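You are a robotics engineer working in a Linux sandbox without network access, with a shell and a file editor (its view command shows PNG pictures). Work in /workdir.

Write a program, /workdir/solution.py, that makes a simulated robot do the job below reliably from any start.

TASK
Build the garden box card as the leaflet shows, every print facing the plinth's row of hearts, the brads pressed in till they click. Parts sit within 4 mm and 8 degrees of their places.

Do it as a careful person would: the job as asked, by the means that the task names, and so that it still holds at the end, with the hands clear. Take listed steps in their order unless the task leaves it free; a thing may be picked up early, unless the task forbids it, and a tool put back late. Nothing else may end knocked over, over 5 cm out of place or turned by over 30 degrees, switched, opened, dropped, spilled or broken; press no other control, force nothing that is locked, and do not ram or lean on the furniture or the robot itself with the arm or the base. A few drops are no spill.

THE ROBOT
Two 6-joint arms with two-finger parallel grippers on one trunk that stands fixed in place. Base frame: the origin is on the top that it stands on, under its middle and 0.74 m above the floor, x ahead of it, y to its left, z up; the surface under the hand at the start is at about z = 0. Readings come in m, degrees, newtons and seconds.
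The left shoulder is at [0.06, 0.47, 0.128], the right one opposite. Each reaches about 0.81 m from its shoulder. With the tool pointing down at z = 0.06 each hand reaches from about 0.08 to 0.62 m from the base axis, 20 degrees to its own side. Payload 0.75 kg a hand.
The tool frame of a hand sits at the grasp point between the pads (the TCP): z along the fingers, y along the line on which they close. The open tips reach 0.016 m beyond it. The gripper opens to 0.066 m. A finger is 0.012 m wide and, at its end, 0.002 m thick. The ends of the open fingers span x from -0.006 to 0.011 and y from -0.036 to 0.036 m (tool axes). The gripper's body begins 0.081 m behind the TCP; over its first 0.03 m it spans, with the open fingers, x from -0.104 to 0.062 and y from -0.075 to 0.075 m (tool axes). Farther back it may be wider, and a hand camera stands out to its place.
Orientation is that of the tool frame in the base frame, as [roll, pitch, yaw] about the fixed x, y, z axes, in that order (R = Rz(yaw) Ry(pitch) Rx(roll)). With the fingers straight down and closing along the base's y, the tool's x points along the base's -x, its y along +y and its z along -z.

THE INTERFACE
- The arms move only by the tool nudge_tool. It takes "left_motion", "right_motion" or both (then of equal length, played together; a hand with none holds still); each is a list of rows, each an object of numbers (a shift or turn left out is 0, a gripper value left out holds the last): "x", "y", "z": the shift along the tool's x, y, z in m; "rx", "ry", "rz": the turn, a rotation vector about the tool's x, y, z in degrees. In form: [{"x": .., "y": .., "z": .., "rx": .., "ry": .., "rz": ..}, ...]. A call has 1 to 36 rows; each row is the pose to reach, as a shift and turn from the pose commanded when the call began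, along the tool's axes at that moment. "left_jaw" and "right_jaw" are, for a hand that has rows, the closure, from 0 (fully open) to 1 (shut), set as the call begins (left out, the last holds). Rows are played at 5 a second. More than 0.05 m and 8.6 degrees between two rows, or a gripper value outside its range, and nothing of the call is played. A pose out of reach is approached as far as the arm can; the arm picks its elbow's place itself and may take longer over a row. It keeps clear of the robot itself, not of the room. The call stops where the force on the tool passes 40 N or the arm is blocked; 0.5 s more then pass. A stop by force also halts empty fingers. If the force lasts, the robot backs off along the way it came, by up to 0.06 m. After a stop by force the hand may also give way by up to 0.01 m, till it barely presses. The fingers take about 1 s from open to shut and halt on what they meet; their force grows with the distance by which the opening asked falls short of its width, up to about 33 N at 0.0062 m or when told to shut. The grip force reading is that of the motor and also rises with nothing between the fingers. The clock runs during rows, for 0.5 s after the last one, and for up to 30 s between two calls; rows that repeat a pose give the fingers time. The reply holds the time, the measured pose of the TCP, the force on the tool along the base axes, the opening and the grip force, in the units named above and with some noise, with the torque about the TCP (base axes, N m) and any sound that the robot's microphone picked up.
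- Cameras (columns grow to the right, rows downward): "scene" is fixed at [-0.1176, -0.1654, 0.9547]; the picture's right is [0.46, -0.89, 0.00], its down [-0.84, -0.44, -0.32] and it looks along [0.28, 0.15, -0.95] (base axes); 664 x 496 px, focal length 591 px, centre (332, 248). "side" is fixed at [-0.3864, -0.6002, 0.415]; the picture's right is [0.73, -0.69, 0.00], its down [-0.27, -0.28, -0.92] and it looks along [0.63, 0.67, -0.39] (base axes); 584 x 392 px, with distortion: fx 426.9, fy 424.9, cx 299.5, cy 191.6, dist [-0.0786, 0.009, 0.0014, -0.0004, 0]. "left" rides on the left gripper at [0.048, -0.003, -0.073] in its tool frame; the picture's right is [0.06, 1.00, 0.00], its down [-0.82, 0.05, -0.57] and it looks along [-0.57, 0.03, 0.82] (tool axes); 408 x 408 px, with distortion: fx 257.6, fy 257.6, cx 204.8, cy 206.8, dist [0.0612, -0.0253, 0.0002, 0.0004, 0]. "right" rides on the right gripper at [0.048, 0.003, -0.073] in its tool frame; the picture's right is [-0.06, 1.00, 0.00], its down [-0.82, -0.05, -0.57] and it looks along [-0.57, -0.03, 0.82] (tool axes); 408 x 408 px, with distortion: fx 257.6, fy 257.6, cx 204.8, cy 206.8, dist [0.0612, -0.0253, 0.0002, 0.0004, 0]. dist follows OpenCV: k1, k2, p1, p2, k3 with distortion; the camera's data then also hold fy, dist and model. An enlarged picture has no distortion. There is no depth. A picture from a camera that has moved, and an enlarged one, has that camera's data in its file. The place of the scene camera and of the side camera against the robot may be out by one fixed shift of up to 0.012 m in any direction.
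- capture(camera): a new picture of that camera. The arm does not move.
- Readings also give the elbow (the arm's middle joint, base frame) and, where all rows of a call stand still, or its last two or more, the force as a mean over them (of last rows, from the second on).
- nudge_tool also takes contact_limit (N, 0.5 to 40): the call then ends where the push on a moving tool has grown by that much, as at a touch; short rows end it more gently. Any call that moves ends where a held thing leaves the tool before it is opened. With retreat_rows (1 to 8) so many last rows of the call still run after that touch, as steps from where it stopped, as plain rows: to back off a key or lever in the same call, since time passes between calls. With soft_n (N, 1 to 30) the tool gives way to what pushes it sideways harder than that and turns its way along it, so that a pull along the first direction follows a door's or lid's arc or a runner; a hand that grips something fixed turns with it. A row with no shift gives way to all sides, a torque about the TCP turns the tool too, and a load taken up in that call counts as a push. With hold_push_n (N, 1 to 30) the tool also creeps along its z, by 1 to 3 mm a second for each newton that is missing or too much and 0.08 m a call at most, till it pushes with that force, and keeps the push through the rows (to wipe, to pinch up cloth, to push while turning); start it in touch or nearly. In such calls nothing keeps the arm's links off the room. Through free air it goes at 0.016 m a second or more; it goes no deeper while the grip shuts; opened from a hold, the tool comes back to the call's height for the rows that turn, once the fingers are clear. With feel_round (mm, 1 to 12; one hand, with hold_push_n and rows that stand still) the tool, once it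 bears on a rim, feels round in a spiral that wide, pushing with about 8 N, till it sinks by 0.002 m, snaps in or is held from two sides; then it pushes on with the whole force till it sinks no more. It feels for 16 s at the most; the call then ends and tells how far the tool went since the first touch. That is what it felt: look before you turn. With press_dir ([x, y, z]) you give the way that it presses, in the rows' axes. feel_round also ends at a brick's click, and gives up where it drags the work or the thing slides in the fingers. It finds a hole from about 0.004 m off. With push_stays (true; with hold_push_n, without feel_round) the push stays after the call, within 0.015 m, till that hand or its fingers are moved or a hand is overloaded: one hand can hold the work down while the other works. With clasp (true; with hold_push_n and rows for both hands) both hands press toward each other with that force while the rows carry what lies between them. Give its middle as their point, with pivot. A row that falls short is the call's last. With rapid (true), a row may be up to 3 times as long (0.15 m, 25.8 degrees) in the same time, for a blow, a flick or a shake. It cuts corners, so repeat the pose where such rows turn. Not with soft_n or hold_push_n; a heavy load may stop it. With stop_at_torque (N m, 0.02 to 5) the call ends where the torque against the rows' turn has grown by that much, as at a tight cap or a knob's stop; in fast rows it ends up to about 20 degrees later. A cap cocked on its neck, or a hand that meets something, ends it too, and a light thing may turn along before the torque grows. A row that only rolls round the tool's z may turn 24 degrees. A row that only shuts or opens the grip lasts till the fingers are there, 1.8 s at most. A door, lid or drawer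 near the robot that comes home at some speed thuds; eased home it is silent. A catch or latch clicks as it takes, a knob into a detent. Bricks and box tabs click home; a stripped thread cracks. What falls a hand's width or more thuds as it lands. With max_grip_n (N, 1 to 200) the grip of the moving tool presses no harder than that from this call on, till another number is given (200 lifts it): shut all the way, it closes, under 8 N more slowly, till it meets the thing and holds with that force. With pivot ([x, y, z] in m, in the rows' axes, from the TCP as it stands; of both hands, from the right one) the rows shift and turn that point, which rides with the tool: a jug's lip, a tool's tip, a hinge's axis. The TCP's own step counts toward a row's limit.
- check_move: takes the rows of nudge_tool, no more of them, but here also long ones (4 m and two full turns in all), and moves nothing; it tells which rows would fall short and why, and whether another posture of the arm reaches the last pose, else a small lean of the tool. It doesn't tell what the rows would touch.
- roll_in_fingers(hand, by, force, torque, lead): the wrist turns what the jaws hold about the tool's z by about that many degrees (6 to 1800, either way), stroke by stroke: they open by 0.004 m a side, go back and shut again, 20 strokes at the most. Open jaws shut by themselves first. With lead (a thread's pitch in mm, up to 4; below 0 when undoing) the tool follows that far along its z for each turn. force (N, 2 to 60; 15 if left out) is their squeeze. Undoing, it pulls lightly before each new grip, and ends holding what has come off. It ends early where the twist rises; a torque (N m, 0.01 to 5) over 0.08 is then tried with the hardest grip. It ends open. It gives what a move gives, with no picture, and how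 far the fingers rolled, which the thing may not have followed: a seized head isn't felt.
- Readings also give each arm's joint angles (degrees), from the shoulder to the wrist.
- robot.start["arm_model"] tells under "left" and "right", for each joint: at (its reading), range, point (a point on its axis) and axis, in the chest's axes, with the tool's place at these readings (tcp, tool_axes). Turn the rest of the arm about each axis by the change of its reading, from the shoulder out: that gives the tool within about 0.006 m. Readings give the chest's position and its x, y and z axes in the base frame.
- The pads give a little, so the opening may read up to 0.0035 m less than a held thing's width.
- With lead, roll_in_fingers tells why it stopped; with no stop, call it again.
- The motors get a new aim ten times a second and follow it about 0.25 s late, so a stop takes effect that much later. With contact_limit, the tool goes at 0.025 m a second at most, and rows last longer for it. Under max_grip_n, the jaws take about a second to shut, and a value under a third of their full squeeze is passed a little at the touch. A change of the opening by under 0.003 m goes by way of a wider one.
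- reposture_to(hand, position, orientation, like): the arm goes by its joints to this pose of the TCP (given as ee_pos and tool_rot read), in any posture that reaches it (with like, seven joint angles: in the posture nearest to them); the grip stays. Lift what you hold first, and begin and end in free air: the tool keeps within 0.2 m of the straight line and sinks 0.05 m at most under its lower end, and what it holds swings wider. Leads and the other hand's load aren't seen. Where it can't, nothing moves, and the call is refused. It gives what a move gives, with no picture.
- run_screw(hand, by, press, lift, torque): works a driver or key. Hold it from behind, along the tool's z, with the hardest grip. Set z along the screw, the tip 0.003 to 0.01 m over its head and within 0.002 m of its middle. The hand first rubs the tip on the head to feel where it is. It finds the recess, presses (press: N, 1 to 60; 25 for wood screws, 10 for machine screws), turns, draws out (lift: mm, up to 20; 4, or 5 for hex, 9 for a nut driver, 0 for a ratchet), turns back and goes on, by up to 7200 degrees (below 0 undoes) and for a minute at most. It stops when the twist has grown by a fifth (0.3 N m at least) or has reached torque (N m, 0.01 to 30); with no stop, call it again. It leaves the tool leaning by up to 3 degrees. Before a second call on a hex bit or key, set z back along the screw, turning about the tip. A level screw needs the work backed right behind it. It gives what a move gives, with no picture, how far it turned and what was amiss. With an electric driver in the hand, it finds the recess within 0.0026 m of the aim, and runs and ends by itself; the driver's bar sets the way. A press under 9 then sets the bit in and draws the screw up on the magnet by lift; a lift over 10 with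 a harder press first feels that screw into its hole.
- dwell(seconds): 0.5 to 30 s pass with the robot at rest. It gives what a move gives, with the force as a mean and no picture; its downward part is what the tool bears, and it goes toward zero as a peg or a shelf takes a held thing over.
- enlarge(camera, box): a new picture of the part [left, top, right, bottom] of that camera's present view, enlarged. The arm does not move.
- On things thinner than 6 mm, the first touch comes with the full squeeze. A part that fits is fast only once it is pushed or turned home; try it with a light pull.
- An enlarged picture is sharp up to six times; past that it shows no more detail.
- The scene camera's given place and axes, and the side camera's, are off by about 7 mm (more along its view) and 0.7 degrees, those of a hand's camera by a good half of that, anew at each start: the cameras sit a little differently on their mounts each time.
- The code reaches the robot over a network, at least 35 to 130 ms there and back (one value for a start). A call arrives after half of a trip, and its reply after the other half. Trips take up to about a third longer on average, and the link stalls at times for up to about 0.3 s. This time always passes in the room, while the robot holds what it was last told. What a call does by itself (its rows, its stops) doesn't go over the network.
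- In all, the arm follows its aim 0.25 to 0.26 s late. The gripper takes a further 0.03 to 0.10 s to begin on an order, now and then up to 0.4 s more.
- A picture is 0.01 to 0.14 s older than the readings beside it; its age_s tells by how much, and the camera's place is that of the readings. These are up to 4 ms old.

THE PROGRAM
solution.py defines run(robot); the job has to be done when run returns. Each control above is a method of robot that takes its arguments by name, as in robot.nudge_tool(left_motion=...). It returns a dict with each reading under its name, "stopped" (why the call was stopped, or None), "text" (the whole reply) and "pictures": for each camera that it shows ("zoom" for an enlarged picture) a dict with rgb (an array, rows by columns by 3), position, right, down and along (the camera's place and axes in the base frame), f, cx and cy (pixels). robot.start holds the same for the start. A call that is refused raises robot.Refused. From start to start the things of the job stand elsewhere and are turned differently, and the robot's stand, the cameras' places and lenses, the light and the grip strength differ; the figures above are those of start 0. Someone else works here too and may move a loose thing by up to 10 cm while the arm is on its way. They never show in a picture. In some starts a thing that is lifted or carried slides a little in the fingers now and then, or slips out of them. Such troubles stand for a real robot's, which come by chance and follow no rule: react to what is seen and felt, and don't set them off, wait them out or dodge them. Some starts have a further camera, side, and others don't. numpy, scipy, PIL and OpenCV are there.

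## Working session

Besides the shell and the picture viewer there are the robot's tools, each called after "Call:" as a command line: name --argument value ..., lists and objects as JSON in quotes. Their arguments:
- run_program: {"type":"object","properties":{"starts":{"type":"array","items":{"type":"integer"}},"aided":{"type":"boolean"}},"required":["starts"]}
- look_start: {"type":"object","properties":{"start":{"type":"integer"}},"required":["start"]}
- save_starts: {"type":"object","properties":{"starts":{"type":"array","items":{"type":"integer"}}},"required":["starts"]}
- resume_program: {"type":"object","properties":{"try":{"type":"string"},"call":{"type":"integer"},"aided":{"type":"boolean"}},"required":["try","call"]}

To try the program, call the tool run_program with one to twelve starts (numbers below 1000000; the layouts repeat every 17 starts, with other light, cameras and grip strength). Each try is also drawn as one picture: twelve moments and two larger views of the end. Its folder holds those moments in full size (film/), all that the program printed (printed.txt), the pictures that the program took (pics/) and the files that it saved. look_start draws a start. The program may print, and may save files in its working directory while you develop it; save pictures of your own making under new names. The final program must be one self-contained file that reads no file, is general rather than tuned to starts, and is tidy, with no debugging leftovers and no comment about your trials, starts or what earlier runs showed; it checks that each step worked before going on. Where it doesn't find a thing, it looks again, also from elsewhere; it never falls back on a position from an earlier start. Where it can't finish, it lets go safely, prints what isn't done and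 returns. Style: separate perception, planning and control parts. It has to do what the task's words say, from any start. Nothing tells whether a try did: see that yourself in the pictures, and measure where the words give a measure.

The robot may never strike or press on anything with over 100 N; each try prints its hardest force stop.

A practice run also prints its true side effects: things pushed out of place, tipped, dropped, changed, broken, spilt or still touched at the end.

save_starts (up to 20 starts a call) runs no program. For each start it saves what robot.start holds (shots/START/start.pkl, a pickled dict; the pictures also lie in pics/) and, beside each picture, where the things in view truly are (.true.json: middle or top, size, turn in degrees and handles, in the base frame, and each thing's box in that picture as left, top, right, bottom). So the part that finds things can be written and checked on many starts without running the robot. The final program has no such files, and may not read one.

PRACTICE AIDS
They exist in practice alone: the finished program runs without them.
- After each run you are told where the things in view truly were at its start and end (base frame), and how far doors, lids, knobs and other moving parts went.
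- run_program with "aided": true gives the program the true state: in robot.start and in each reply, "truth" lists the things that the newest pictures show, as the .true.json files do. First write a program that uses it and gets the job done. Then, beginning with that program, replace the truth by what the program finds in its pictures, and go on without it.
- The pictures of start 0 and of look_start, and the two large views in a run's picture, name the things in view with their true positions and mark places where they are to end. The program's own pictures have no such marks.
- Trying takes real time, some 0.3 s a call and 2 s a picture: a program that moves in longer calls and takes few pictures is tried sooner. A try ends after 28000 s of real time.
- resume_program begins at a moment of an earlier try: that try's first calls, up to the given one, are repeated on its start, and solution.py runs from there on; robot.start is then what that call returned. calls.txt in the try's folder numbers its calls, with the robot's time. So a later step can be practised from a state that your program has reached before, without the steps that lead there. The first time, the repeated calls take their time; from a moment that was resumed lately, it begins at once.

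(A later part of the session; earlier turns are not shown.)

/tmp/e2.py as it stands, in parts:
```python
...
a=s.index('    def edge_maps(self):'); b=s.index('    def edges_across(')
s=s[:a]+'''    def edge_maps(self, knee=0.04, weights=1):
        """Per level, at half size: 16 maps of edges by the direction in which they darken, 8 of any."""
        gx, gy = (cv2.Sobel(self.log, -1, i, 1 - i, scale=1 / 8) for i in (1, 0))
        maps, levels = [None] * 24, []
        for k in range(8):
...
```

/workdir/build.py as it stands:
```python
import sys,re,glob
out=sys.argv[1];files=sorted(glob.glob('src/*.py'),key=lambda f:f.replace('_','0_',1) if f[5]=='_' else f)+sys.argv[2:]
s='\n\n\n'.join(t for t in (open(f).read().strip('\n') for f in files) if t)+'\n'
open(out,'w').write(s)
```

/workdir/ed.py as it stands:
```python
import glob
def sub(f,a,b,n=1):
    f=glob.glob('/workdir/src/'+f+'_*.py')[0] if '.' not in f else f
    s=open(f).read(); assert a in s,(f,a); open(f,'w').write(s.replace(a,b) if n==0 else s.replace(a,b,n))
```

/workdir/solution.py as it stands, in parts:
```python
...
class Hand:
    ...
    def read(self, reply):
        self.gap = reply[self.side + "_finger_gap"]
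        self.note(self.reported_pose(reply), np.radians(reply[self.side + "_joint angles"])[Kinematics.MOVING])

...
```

```bash
cd /workdir && grep -v "wall\|-> plinth" runs/037_start87/log.txt | cut -c1-150 | head -90
```

```text
 605 == again sim 0 real 0
 606   see 4 left -> roof FAIL roo132:0.33 bra94:0.35 bra56:0.84 rel [-0.0 0.0 -0.0 0.0 0.0 -0.0] own [0.0 -0.0 0.0 0.0 -0.0 -0.0] 0.1s
 606   see 5 left -> roof FAIL roo127:0.33 bra94:0.49 bra55:0.89 rel [-0.0 0.0 0.0 0.0 0.0 0.0] own [0.0 0.0 0.0 0.0 0.0 0.0] 0.2s
 606   see 6 left -> roof FAIL roo162:0.33 bra94:0.79 bra56:0.79 rel [-0.0 0.0 -0.0 0.0 -0.0 -0.0] own [-0.0 0.0 0.0 0.0 -0.0 0.0] 0.2s
 606   see 7 left -> roof OK roo137:0.82 bra94:0.91 bra54:0.54 rel [-2.3 -1.2 -0.3 0.3 -0.2 -0.4] own [-2.2 -1.2 -0.3 0.3 -0.2 -0.4] 0.2s
 606   see 8 left -> roof FAIL roo159:0.45 bra94:0.87 bra56:0.79 rel [-0.0 0.0 -0.0 0.0 0.0 0.0] own [0.0 0.0 0.0 0.0 0.0 0.0] 0.2s
 606   offset roof [-2.3 -1.2 3.8 0.3 2.9 -0.4]
 609   see 12 right -> roof OK roo85:0.91 bra94:0.83 bra60:0.48 rel [-2.1 0.0 -0.1 0.1 -0.0 0.0] own [-2.1 0.0 -0.0 0.1 -0.0 0.0] 0.2s
 609   offset roof [-2.1 -1.1 3.9 0.6 2.9 -0.3]
 612   see 16 right -> roof OK roo122:0.87 bra94:0.98 bra35:1.00 rel [-3.2 0.0 0.1 0.0 -0.0 0.1] own [-3.2 0.1 0.0 0.0 -0.0 0.1] 0.2s
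 615   settle right 2 [0.3 -1.4 -2.2] -> [1.0 -1.1 -0.3]
 618   settle right 2 [-0.6 0.4 1.2] -> [-0.5 0.6 -0.8]
 620   gap right [0.0] [51.2] 32.8
 622   offset roof [-2.7 -2.4 4.4 0.4 2.9 0.1]
 623   see 21 left -> roof OK roo95:0.93 bra94:0.95 rel [0.9 -0.0 -0.5 0.2 -0.3 1.1] own [0.9 -0.0 -0.5 0.1 -0.3 1.0] 0.2s
 623   roof [-1.8 -4.0 7.2 -1.9 -0.9 0.5] tabs [-0.0 0.5 -3.1 0.0]
 624   touch right err [0.4 0.0 -0.6] F [0.4, 4.8, -0.6] gap 0.0508
 625   see 25 left -> roof OK roo92:0.88 bra94:0.88 rel [-0.1 0.1 -0.1 -0.1 0.0 0.1] own [-0.0 0.0 -0.0 -0.1 0.0 0.1] 0.1s
 625   settle right 0 [0.0 0.5 -0.8] -> [0.0 0.5 -0.8]
 625   roof [-0.1 0.9 11.2 -0.3 0.5 3.6] tabs [-0.1 0.5 -2.0 0.0]
 628   see 29 left -> roof OK roo91:0.84 bra94:0.89 rel [-0.2 -0.1 -0.4 -0.1 -2.6 0.2] own [-0.2 -0.0 -0.4 -0.1 -2.6 0.2] 0.1s
 628   roof [0.8 1.0 -0.7 0.8 1.2 0.0] tabs [-0.1 0.5 -0.1 0.0]
 630   settle right 2 [0.8 1.0 -2.2 0.8 1.2 -1.5] -> [0.2 -0.3 0.7 0.2 -0.1 0.9]
 631   touch right err [0.4 -0.4 -0.2] F [0.7, 3.6, 5.1] gap 0.0508
 632   gap right [62.0] [62.0] 0.0
 633   touch right err [0.3 -0.6 1.2] F [0.2, -0.6, -2.2] gap 0.062
 635   see 35 left -> roof OK roo130:0.95 bra94:0.96 bra15:0.87 rel [0.5 0.0 -0.0 0.1 -0.0 -0.0] own [0.5 0.0 -0.0 0.1 -0.0 -0.0] 0.2s
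 635   offset roof [0.5 -0.2 -0.4 0.6 -0.2 0.1]
 635   roof [0.5 -0.3 -0.7 0.5 -0.1 -0.2] tabs [0.1 0.4 -0.8 0.0]
 635   state plinth [184.9 57.0 17.4] -90.8 left [ 2.3  0.4  0.  -5.3 -2.1  1.4] [0.3 0.0 0.4 -0.0 -0.1 0.1] right [-0.2 -0.  -0.3 -0.6  0.9 -1.8] [0.
 635 == brad 3 sim 1070 real 109
 638   sight right [-34.5 -87.1 11.0] {0: (0, 0.967), 44: (280, 0.937), 90: (240, 0.932), 180: (0, 0.815)}
 640   sight right [-34.5 -87.1 11.0] {0: (0, 0.975), 44: (270, 0.928), 90: (330, 0.866), 180: (0, 0.829)}
 640   see 36 right -> brad 3 OK bra88:0.98 rel [-0.7 0.4 -1.2 -0.3 0.2 -2.7] own [-0.7 0.5 -0.8 -0.3 0.2 -2.7] 0.4s
 640   bradplan right grip [ 0.34 -0.   -0.94] [ 0. -1.  0.] at [-33.9 -88.7 7.2] axis [0. 0. 1.] hole 0 spin 119 2.1s
 643   see 37 right -> brad 3 OK bra60:0.93 rel [-0.4 -1.0 -1.3 0.0 0.2 0.0] own [-0.3 -0.9 -0.7 0.0 0.1 -0.0] 0.4s
 645   see 38 right -> brad 3 OK bra60:1.00 rel [-0.1 0.0 -0.5 -0.2 -0.3 0.0] own [-0.1 0.0 -0.2 -0.1 -0.3 0.0] 0.4s
 647   settle right 2 [0.2 -0.9 -2.5] -> [1.4 0.1 0.6]
 650   settle right 2 [-0.7 2.0 -0.1] -> [0.1 0.1 -0.6]
 652   gap right [0.0] [16.2] 33.1
 653   touch right err [-0.4 -0.3 -1.5] F [0.1, 0.4, -2.9] gap 0.0162
 656   see 42 left -> roof OK roo149:0.87 bra94:0.89 bra57:0.65 rel [0.4 -0.0 0.0 -0.0 -0.0 -0.1] own [0.5 -0.0 0.0 -0.0 -0.0 -0.0] 0.1s
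 659   see 43 right -> roof OK roo83:1.00 bra86:0.92 rel [1.0 -0.6 0.1 -0.0 0.0 0.3] own [0.0 -0.0 0.0 -0.0 0.1 0.1] 0.5s
 659   see 44 right -> brad 3 OK bra33:1.00 rel [1.3 -0.0 -0.8 0.0 1.0 -0.0] own [1.3 -0.0 -0.8 0.0 1.0 -0.0] 0.1s
 660   touch right err [2.0 -2.3 -2.4] F [1.7, 5.4, 1.0] gap 0.0162
 661   see 45 left -> roof OK roo78:0.76 bra66:0.83 bra56:0.38 rel [-0.1 0.2 -0.2 -0.1 0.0 -0.0] own [-0.1 0.1 -0.1 -0.1 0.0 -0.0] 0.4s
 661   see 46 left -> brad 3 OK bra66:0.95 rel [-0.7 -0.4 1.3 -0.1 -0.5 -0.1] own [-0.1 -0.1 1.0 -0.1 -0.5 -0.0] 0.1s
 665   settle right 4 [1.7 -3.0 1.0] -> [0.3 -0.3 0.5]
 666 SOUND heard: snap
 666   touch right err [0.5 -1.6 -1.6] F [0.5, 0.1, 3.8] gap 0.0162
 667   see 47 left -> roof OK roo60:0.70 bra66:0.88 bra39:0.36 rel [0.2 -0.8 -0.0 -0.1 0.0 -0.1] own [0.2 -0.8 -0.0 -0.1 0.0 -0.1] 0.5s
 667   see 48 left -> brad 3 OK bra53:0.91 rel [-0.2 0.0 -0.2 -0.1 0.0 0.0] own [-0.2 0.0 -0.2 -0.1 0.0 0.0] 0.1s
 668   see 52 left -> roof OK roo124:0.85 bra94:0.89 bra27:0.70 bra30:0.90 rel [0.7 0.0 -0.0 0.0 -0.0 -0.0] own [0.7 0.0 -0.0 0.0 -0.0 -0.0] 0.2s
 668   offset roof [0.7 -1.1 -0.2 0.4 -0.0 0.2]
 668   settle right 0 [0.7 0.0 -0.0] -> [0.7 0.0 -0.0]
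 669   gap right [25.0] [25.1] 0.1
 670   touch right err [0.4 -0.5 -0.4] F [0.4, 0.8, -1.4] gap 0.0251
 672   see 56 left -> roof OK roo137:0.81 bra94:0.89 bra56:0.66 bra88:0.92 rel [0.7 0.0 -0.0 0.0 -0.0 -0.0] own [0.7 0.0 -0.0 0.0 -0.0 -0.0] 0.2s
 672   offset roof [0.7 -0.9 -0.2 0.4 -0.0 -0.0]
 672   roof [0.7 -0.9 -0.2 0.7 -1.0 -0.1] tabs [0.4 0.4 -1.8 0.0]
 672   state plinth [184.8 56.6 17.5] -90.8 left [ 2.3  0.4  0.  -5.3 -2.1  1.4] [0.5 -0.1 0.1 -0.1 -0.0 -0.0] right [-0.2 -0.  -0.3 -0.6  0.9 -1.8] [
 672 == checking the card sim 1145 real 235
 675   see 60 left -> roof OK roo149:0.91 bra94:0.85 bra57:0.58 bra94:0.86 rel [1.4 0.2 -0.1 0.1 -0.0 -0.1] own [1.4 0.2 -0.1 0.1 -0.0 -0.1] 0.2s
 678   see 64 right -> roof OK roo145:0.90 bra94:0.84 bra60:0.47 bra94:0.91 rel [0.9 -0.0 -0.0 -0.0 0.0 0.0] own [0.9 -0.0 -0.0 -0.0 0.0 0.0] 0.2s
 678   offset banner [-0.1 0.5 -0.0 0.1 -0.2 0.1]
 678   offset meadow [-0.1 0.4 0.6 -1.0 -0.1 0.1]
 678   offset hill [0.3 -0.2 0.1 -0.4 0.1 0.0]
 678   offset sky [-0.3 -1.3 -0.0 -0.4 -0.2 0.1]
 678   offset red flower [-0.8 0.9 0.6 -1.1 -0.6 -0.1]
 678   offset butterfly [-0.2 0.1 0.0 0.1 -0.0 -0.1]
 678   offset pink flower [-0.1 -0.0 0.2 0.1 0.1 -0.4]
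 678   offset orange flower [0.1 -0.2 0.1 -0.1 -0.4 -0.4]
 678   offset sun [0.0 -0.6 0.1 0.2 -0.1 0.1]
 678   offset tree [-0.0 0.4 0.3 2.4 0.2 -0.1]
 678   offset cloud [0.1 -0.3 -0.0 0.1 0.0 -0.0]
 678   offset roof [0.9 -1.0 0.2 0.6 -0.0 0.0]
 678   state plinth [184.9 56.7 17.6] -90.7 left [ 2.3  0.4  0.  -5.3 -2.1  1.3] [-0.0 -0.0 0.0 -0.0 -0.0 0.0] right [-0.2 -0.  -0.3 -0.6  0.9 -1.8] [
 678 == clearing the hands sim 1167 real 261
 679   state plinth [184.9 56.7 17.6] -90.7 left [ 2.3  0.4  0.  -5.3 -2.1  1.3] [-0.0 -0.0 0.0 -0.0 -0.0 0.0] right [-0.2 -0.  -0.3 -0.6  0.9 -1.8] [
```

```bash
cd /workdir && cp -r src /tmp/src_038 && python3 build.py solution.py && python3 -m py_compile solution.py && wc -l solution.py && awk 'length>120{print FILENAME":"FNR": "length}' solution.py; (python3 -m pyflakes solution.py 2>&1 | head); grep -n -i "trial\|debug\|todo\|earlier run\|open(\|pickle\|truth\|print(" solution.py; python3 - <<'E'
import ast,re
s=open('/workdir/solution.py').read();t=ast.parse(s)
names=[n.name for n in ast.walk(t) if isinstance(n,(ast.FunctionDef,ast.ClassDef))]
names+=[x.id for n in ast.walk(t) if isinstance(n,ast.Assign) for tg in n.targets for x in ast.walk(tg) if isinstance(x,ast.Name) and x.id.isupper()]
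names+=[a.asname or a.name for n in ast.walk(t) if isinstance(n,(ast.Import,ast.ImportFrom)) for a in n.names]
print('unused',[n for n in set(names) if len(re.findall(r'\b'+n+r'\b',s))<2])
for f in ast.walk(t):
    if isinstance(f,ast.FunctionDef):
        st={n.id for n in ast.walk(f) if isinstance(n,ast.Name) and isinstance(n.ctx,ast.Store)}|{a.arg for a in f.args.args}
        ld={n.id for n in ast.walk(f) if isinstance(n,ast.Name) and isinstance(n.ctx,ast.Load)}
        u=st-ld-{'_','self'}
        if u: print(f.name,u)
E
sed -n 1,22p solution.py; grep -n "^# [A-Z]" solution.py
```

```text
2864 solution.py
python3.13: No module named pyflakes
1155:def shows_print(world, picture, card):
2269:                            if (facing > 0) != (part is world.roof or shows_print(world, picture, part)):
2861:            print("Stopped:", trouble)
2862:            print("Not done:", ", ".join(name for name, _ in steps[index:-1]))
2864:    print("The box card is built.")
unused ['run']
"""Builds the garden box card with two arms.

One hand carries a part while the other one watches it with its camera. Every picture is matched
against edge models of the things, which keeps one joint estimate of their poses and of the arms'
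errors. The file has five parts: geometry, models, perception, planning and control, and the job.
Lengths are in metres and angles in radians, unless a name or a comment says otherwise.
"""
import itertools
from contextlib import contextmanager, suppress
from functools import cache, cached_property
from typing import NamedTuple

import cv2
import numpy as np
from scipy.ndimage import gaussian_filter1d
from scipy.sparse.csgraph import dijkstra
from scipy.spatial.transform import Rotation

# ======================================================================================
# Geometry
# ======================================================================================

20:# Geometry
118:# Models of the things (sizes in millimetres)
257:# The leaflet's steps in their order. The hearts are on the plinth's -y side.
322:# Radius and height of a brad's rings, from the pin's tip to the top of the head.
353:# A brad rests balanced on its pin, leaning on pin and rim, on the side of its head, or pin up.
410:# Perception
1171:# Planning
1923:# Control
2153:# The job
```

```bash
cd /workdir && grep -n "#\|\"\"\"" solution.py | grep -v "=====" | cut -c1-135 | sed -n 1,125p
```

```text
1:"""Builds the garden box card with two arms.
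7:"""
20:# Geometry
31:    """A step cannot be done."""
35:    """No allowed posture of the arm gives a pose."""
43:    """Points of a plane, with a z of zero added."""
82:    """The matrix that turns a twist in a pose's own axes into one about the origin."""
112:    """The pose that lies the given part of the way from a to b."""
118:# Models of the things (sizes in millimetres)
121:BOARD_TOP = 18 * MM      # height of the plinth and of both racks
123:MAX_GAP = 66 * MM        # of the fingers
124:TIP = 17.4 * MM          # how far the shut fingertips reach beyond the grasp point
142:    """Evenly spread points on a closed counter-clockwise outline, with their outward normals."""
155:    """The edges that a thing shows, and the flat outline in its x-y plane that hides other things.
160:    """
183:        """A straight edge that is seen from the side of `normal`; across is to its left from there."""
201:    """A card, 2 mm thick. Its origin is the middle of the line above its tab; z leaves the print."""
217:    """A cut-out: flared foot, stem and head. The head's right half is given from the stem up."""
253:    """The pose of an upright card on a board."""
257:# The leaflet's steps in their order. The hearts are on the plinth's -y side.
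283:    """The outline of a card's slot on its board, the given margin wider than the tab all round."""
322:# Radius and height of a brad's rings, from the pin's tip to the top of the head.
328:    """A brad; its origin is the middle of the head's underside, and the pin points along -z."""
347:    """A brad on a level top, its head tipped by `tilt` toward `azimuth` and centred over x, y."""
353:# A brad rests balanced on its pin, leaning on pin and rim, on the side of its head, or pin up.
362:    """A finger `back` mm behind its tip: its two limits in the tool's x, and its inner and outer y."""
376:    """The outlines of the open fingertips as the hand's own camera sees them."""
393:    """Convex pieces of a hand in its tool frame: two fingers, rail, camera, bracket and wrist."""
403:    """The same with each finger in short pieces, so that their boxes fit it closely."""
410:# Perception
415:    """Standard deviations of a pose along and about its own axes."""
420:    """The spread of a thing that can slide in a plane and turn in it; the normal is in its own axes."""
425:    """The joint covariance of everything that is estimated; each frame owns six of its rows."""
439:        """Adds to a frame's spread, along and about the axes of the pose `about` in it."""
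462:        """Whatever is learnt within is forgotten again afterwards."""
475:    """A rigid thing whose pose in its parent (or in the base frame) is estimated."""
493:        """How the frame moves in the base frame (a twist about its origin) with each estimate."""
500:    """The end of an arm's chain; what is estimated is the error of each joint reading."""
522:    """An undistorted picture with the frame of the camera that took it."""
524:    LEVELS = (1.5, 3, 6)     # how many pixels an edge may be off in the maps of each level
545:        """Per level, at half size: 16 maps of edges by the direction in which they darken, 8 of any."""
568:        """Offsets and strengths of the colour steps on a short line across each expected edge."""
583:    """The edge points of some things that a picture should show, and how they move in it."""
619:        """Which points the flat outline of `screen` hides from the eye."""
633:    """Updates the belief by laying the edge models of things on a picture."""
655:        """Tries many likely states and returns the one that puts most edges on edges, with its score."""
687:        """Fits the things; returns for each the number of points in view and the share that matched."""
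720:        """Rates turned copies of a board's pose; returns the best poses, the best one first."""
735:    """What is known of one arm: its joint errors, where its tool and camera are, and its opening."""
737:    PLAY = spread(0.25, 0.08)      # what the joint errors do not explain; it changes as the arm travels
779:        """Convex pieces of the hand and the arm in the base frame, the two fingers first."""
791:    """The robot's picture of the table. Poses start from a rough idea of the bench and are then seen."""
793:    SLID = spread((1, 1, 0), (0, 0, 0.5))                   # a board that may have been touched
794:    MOVED = spread((35, 35, 0), (0, 0, 4))                  # a board that has to be looked for
795:    STANDING = spread((0.4, 0.2, 0.2), (1.2, 0.2, 0.3))     # a card in a slot
818:        self.spots = []          # where loose brads seem to lie
819:        self.clicks = 0          # how many have been heard
827:        """The things that stand on a board or are held by a tool."""
848:        """Small things are turned more easily than large ones."""
852:        """How far a touch may move a thing: in the fingers, or on what bears it."""
858:        """Widens the spread of a thing that does not show where it was; in the fingers it slides, swings and tips."""
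870:        """Notes that the fingers have centred a thing between them; `grip` is their planned pose on it."""
886:        """The height of the table or of the board at each place."""
890:        """Fits the things to the picture and keeps the result if enough of their edges are there.
893:        """
907:        """Confirms a frame with its load, allowing for a larger move at each further attempt."""
922:        """Measures anew how far the side walls lean in their slots, and how far the roof has gone with them."""
936:        """Finds out whether each end of the roof is down on its wall, or rides on top of the tab."""
948:        """Looks for a board in a wide picture, turned by any of the given angles."""
966:        """Gives a brad the pose that explains its sightings best, if its edges are there."""
977:        """Forgets how a part lies, but for the spot under its last known place."""
985:        """If a fallen part seems to lie level on the table or a board, takes that to be exactly so."""
999:    """The patches of a picture that have the colour of a brad's head, as convex masks with their middles."""
1018:    """The places in a picture where something of a brad's colour and size lies loose, the likeliest first."""
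1034:    """A brad in one close picture, with how well each way of resting explains its colours."""
1049:        """The brad at rest in this attitude, with the middle of its head's outline on that of the patch."""
1072:    """The sighting of the pink thing nearest to a spot, if it has the shape of a brad."""
1084:    """Looks for a flat part that has fallen and may rest in any attitude, in several pictures at once."""
1086:    # Rounds of refining: level of the edge maps, step in mm, and how many poses are kept.
1101:        """Keeps those edges of a picture that stand out and that no known thing explains."""
1114:        """How well the outline lies on edges at each pose; those count most that all darken the same way."""
1127:        """Random poses of the part's middle at rest: lying, propped up, on edge or anyhow."""
1139:        """The pose that explains the pictures best. With more pictures it is sought farther off."""
1156:    """Whether a card turns its print to the camera: every print has some green or some purple, and no back has."""
1166:    least, usual, most = np.quantile(colours[~hidden] @ (-0.5, 1, -0.5), (0.07, 0.5, 0.88))     # greenness
1171:# Planning
1174:WORK_PLACE = flat(0.185, 0.06, BOARD_TOP, -90 * DEG)      # where both arms reach every slot of the plinth
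1175:WORK_RADIUS = 0.135                                       # nearer to it, the built card bars the way to a brad
1179:    """One arm: base turn, shoulder, elbow and a wrist of three joints."""
1181:    MOVING = [0, 1, 3, 4, 5, 6]      # of the seven joints in the readings
1193:        """The tool's pose, and the direction of each joint's axis with a point on it."""
1202:        """One least-squares step toward the goal; `trust` weighs staying at the given angles."""
1209:        """Joint angles for a tool pose, elbow up and with the wrist flipped as in `near`."""
1233:    """Points along all short connections of a convex piece's corners."""
1242:    """A tool that points down with its camera side toward `yaw`, and leans that way by `tilt`."""
1247:    """The tool pose that puts the middle of the fingertips at the given pose."""
1252:    """Boxes, each given as a pose with the lowest and the highest corner in it."""
1266:    """Boxes that one arm has to keep away from, and the points of that arm that are tested."""
1273:        boxes = [(np.eye(4), (-1, -1, -1), (1, 1, 0)),                          # table
1274:                 (shift(z=0.08) @ turn(y=-16 * DEG), (-0.2, -0.024, 0), (0.022, 0.024, 0.6)),     # leaning post
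1275:                 (np.eye(4), (-0.4, -0.1, 0.48), (-0.02, 0.1, 0.8)),            # the head on it
1277:        for yaw in np.arange(8) * np.pi / 8:                     # its foot, with the margin that the robot keeps
1279:        for h in (hand, other):                                  # the arms' feet
1285:            boxes.append((shift(0.37, 0.57 * h.sign), (-0.125, -0.125, 0), (0.125, 0.125, 0.06)))    # a tray
1303:        """The least free distance round the arm. With `tips`, the fingertips may come so much lower, and the
1304:        hand's body has to keep so much farther off."""
1314:    """Postures, straight paths and free routes of one arm."""
1316:    LEEWAY = 9 * DEG     # a motion under way may come so much nearer to the limits than a plan may
1321:        self.way_in = []         # postures along the last route, which may also lead back out
1324:        """Within the joint limits, clear of the wrist's dead point, and with the elbow over the bench."""
1339:        """The postures for all of the poses, or none if one of them cannot be reached."""
1349:        """How awkward a posture is: nearly stretched, tightly folded, or close to a wrist limit."""
1356:        """Postures along straight lines through the poses, at most `step` apart."""
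1375:        """Postures a little above and behind the given one."""
1386:        """The lowest pose straight above the given one from which the hand can travel freely."""
1399:        """Postures that lead from the present one to the goal without touching anything."""
1428:        """Postures between two others, the middle ones first."""
1434:        """The shortest way from the first node to the second; connections are tested only when needed."""
1456:        """The tool pose that shows the target beyond the fingertips, from the given direction."""
1462:        """Postures that show the target and leave room for the other arm, the best ones first."""
1484:    """The best of (cost, option) pairs once `further(option)` is added, which seldom is under `least`."""
1494:    """How often the fingers have come up empty from a tool pose like this one."""
1503:    """The least distance between the fingers and the given points."""
1513:    """Tool poses in a card's frame that pinch its upper edge, each with a cost."""
1524:    """A card above its seat, leaning forward about the lower edge of its tab."""
```

```bash
cd /workdir && PYTHONPATH=. python3 -c "
from ed import sub
sub('a','The file has five parts: geometry, models, perception, planning and control, and the job.','The file has six parts: geometry, models, perception, planning, control and the job.')" && python3 build.py solution.py && python3 -m py_compile solution.py && cp solution.py /tmp/final_038.py && rm -rf /tmp/src_038 && cp -r src /tmp/src_038 && md5sum solution.py
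```

```text
14997180e7375b1080223921f3495b1d  solution.py
```

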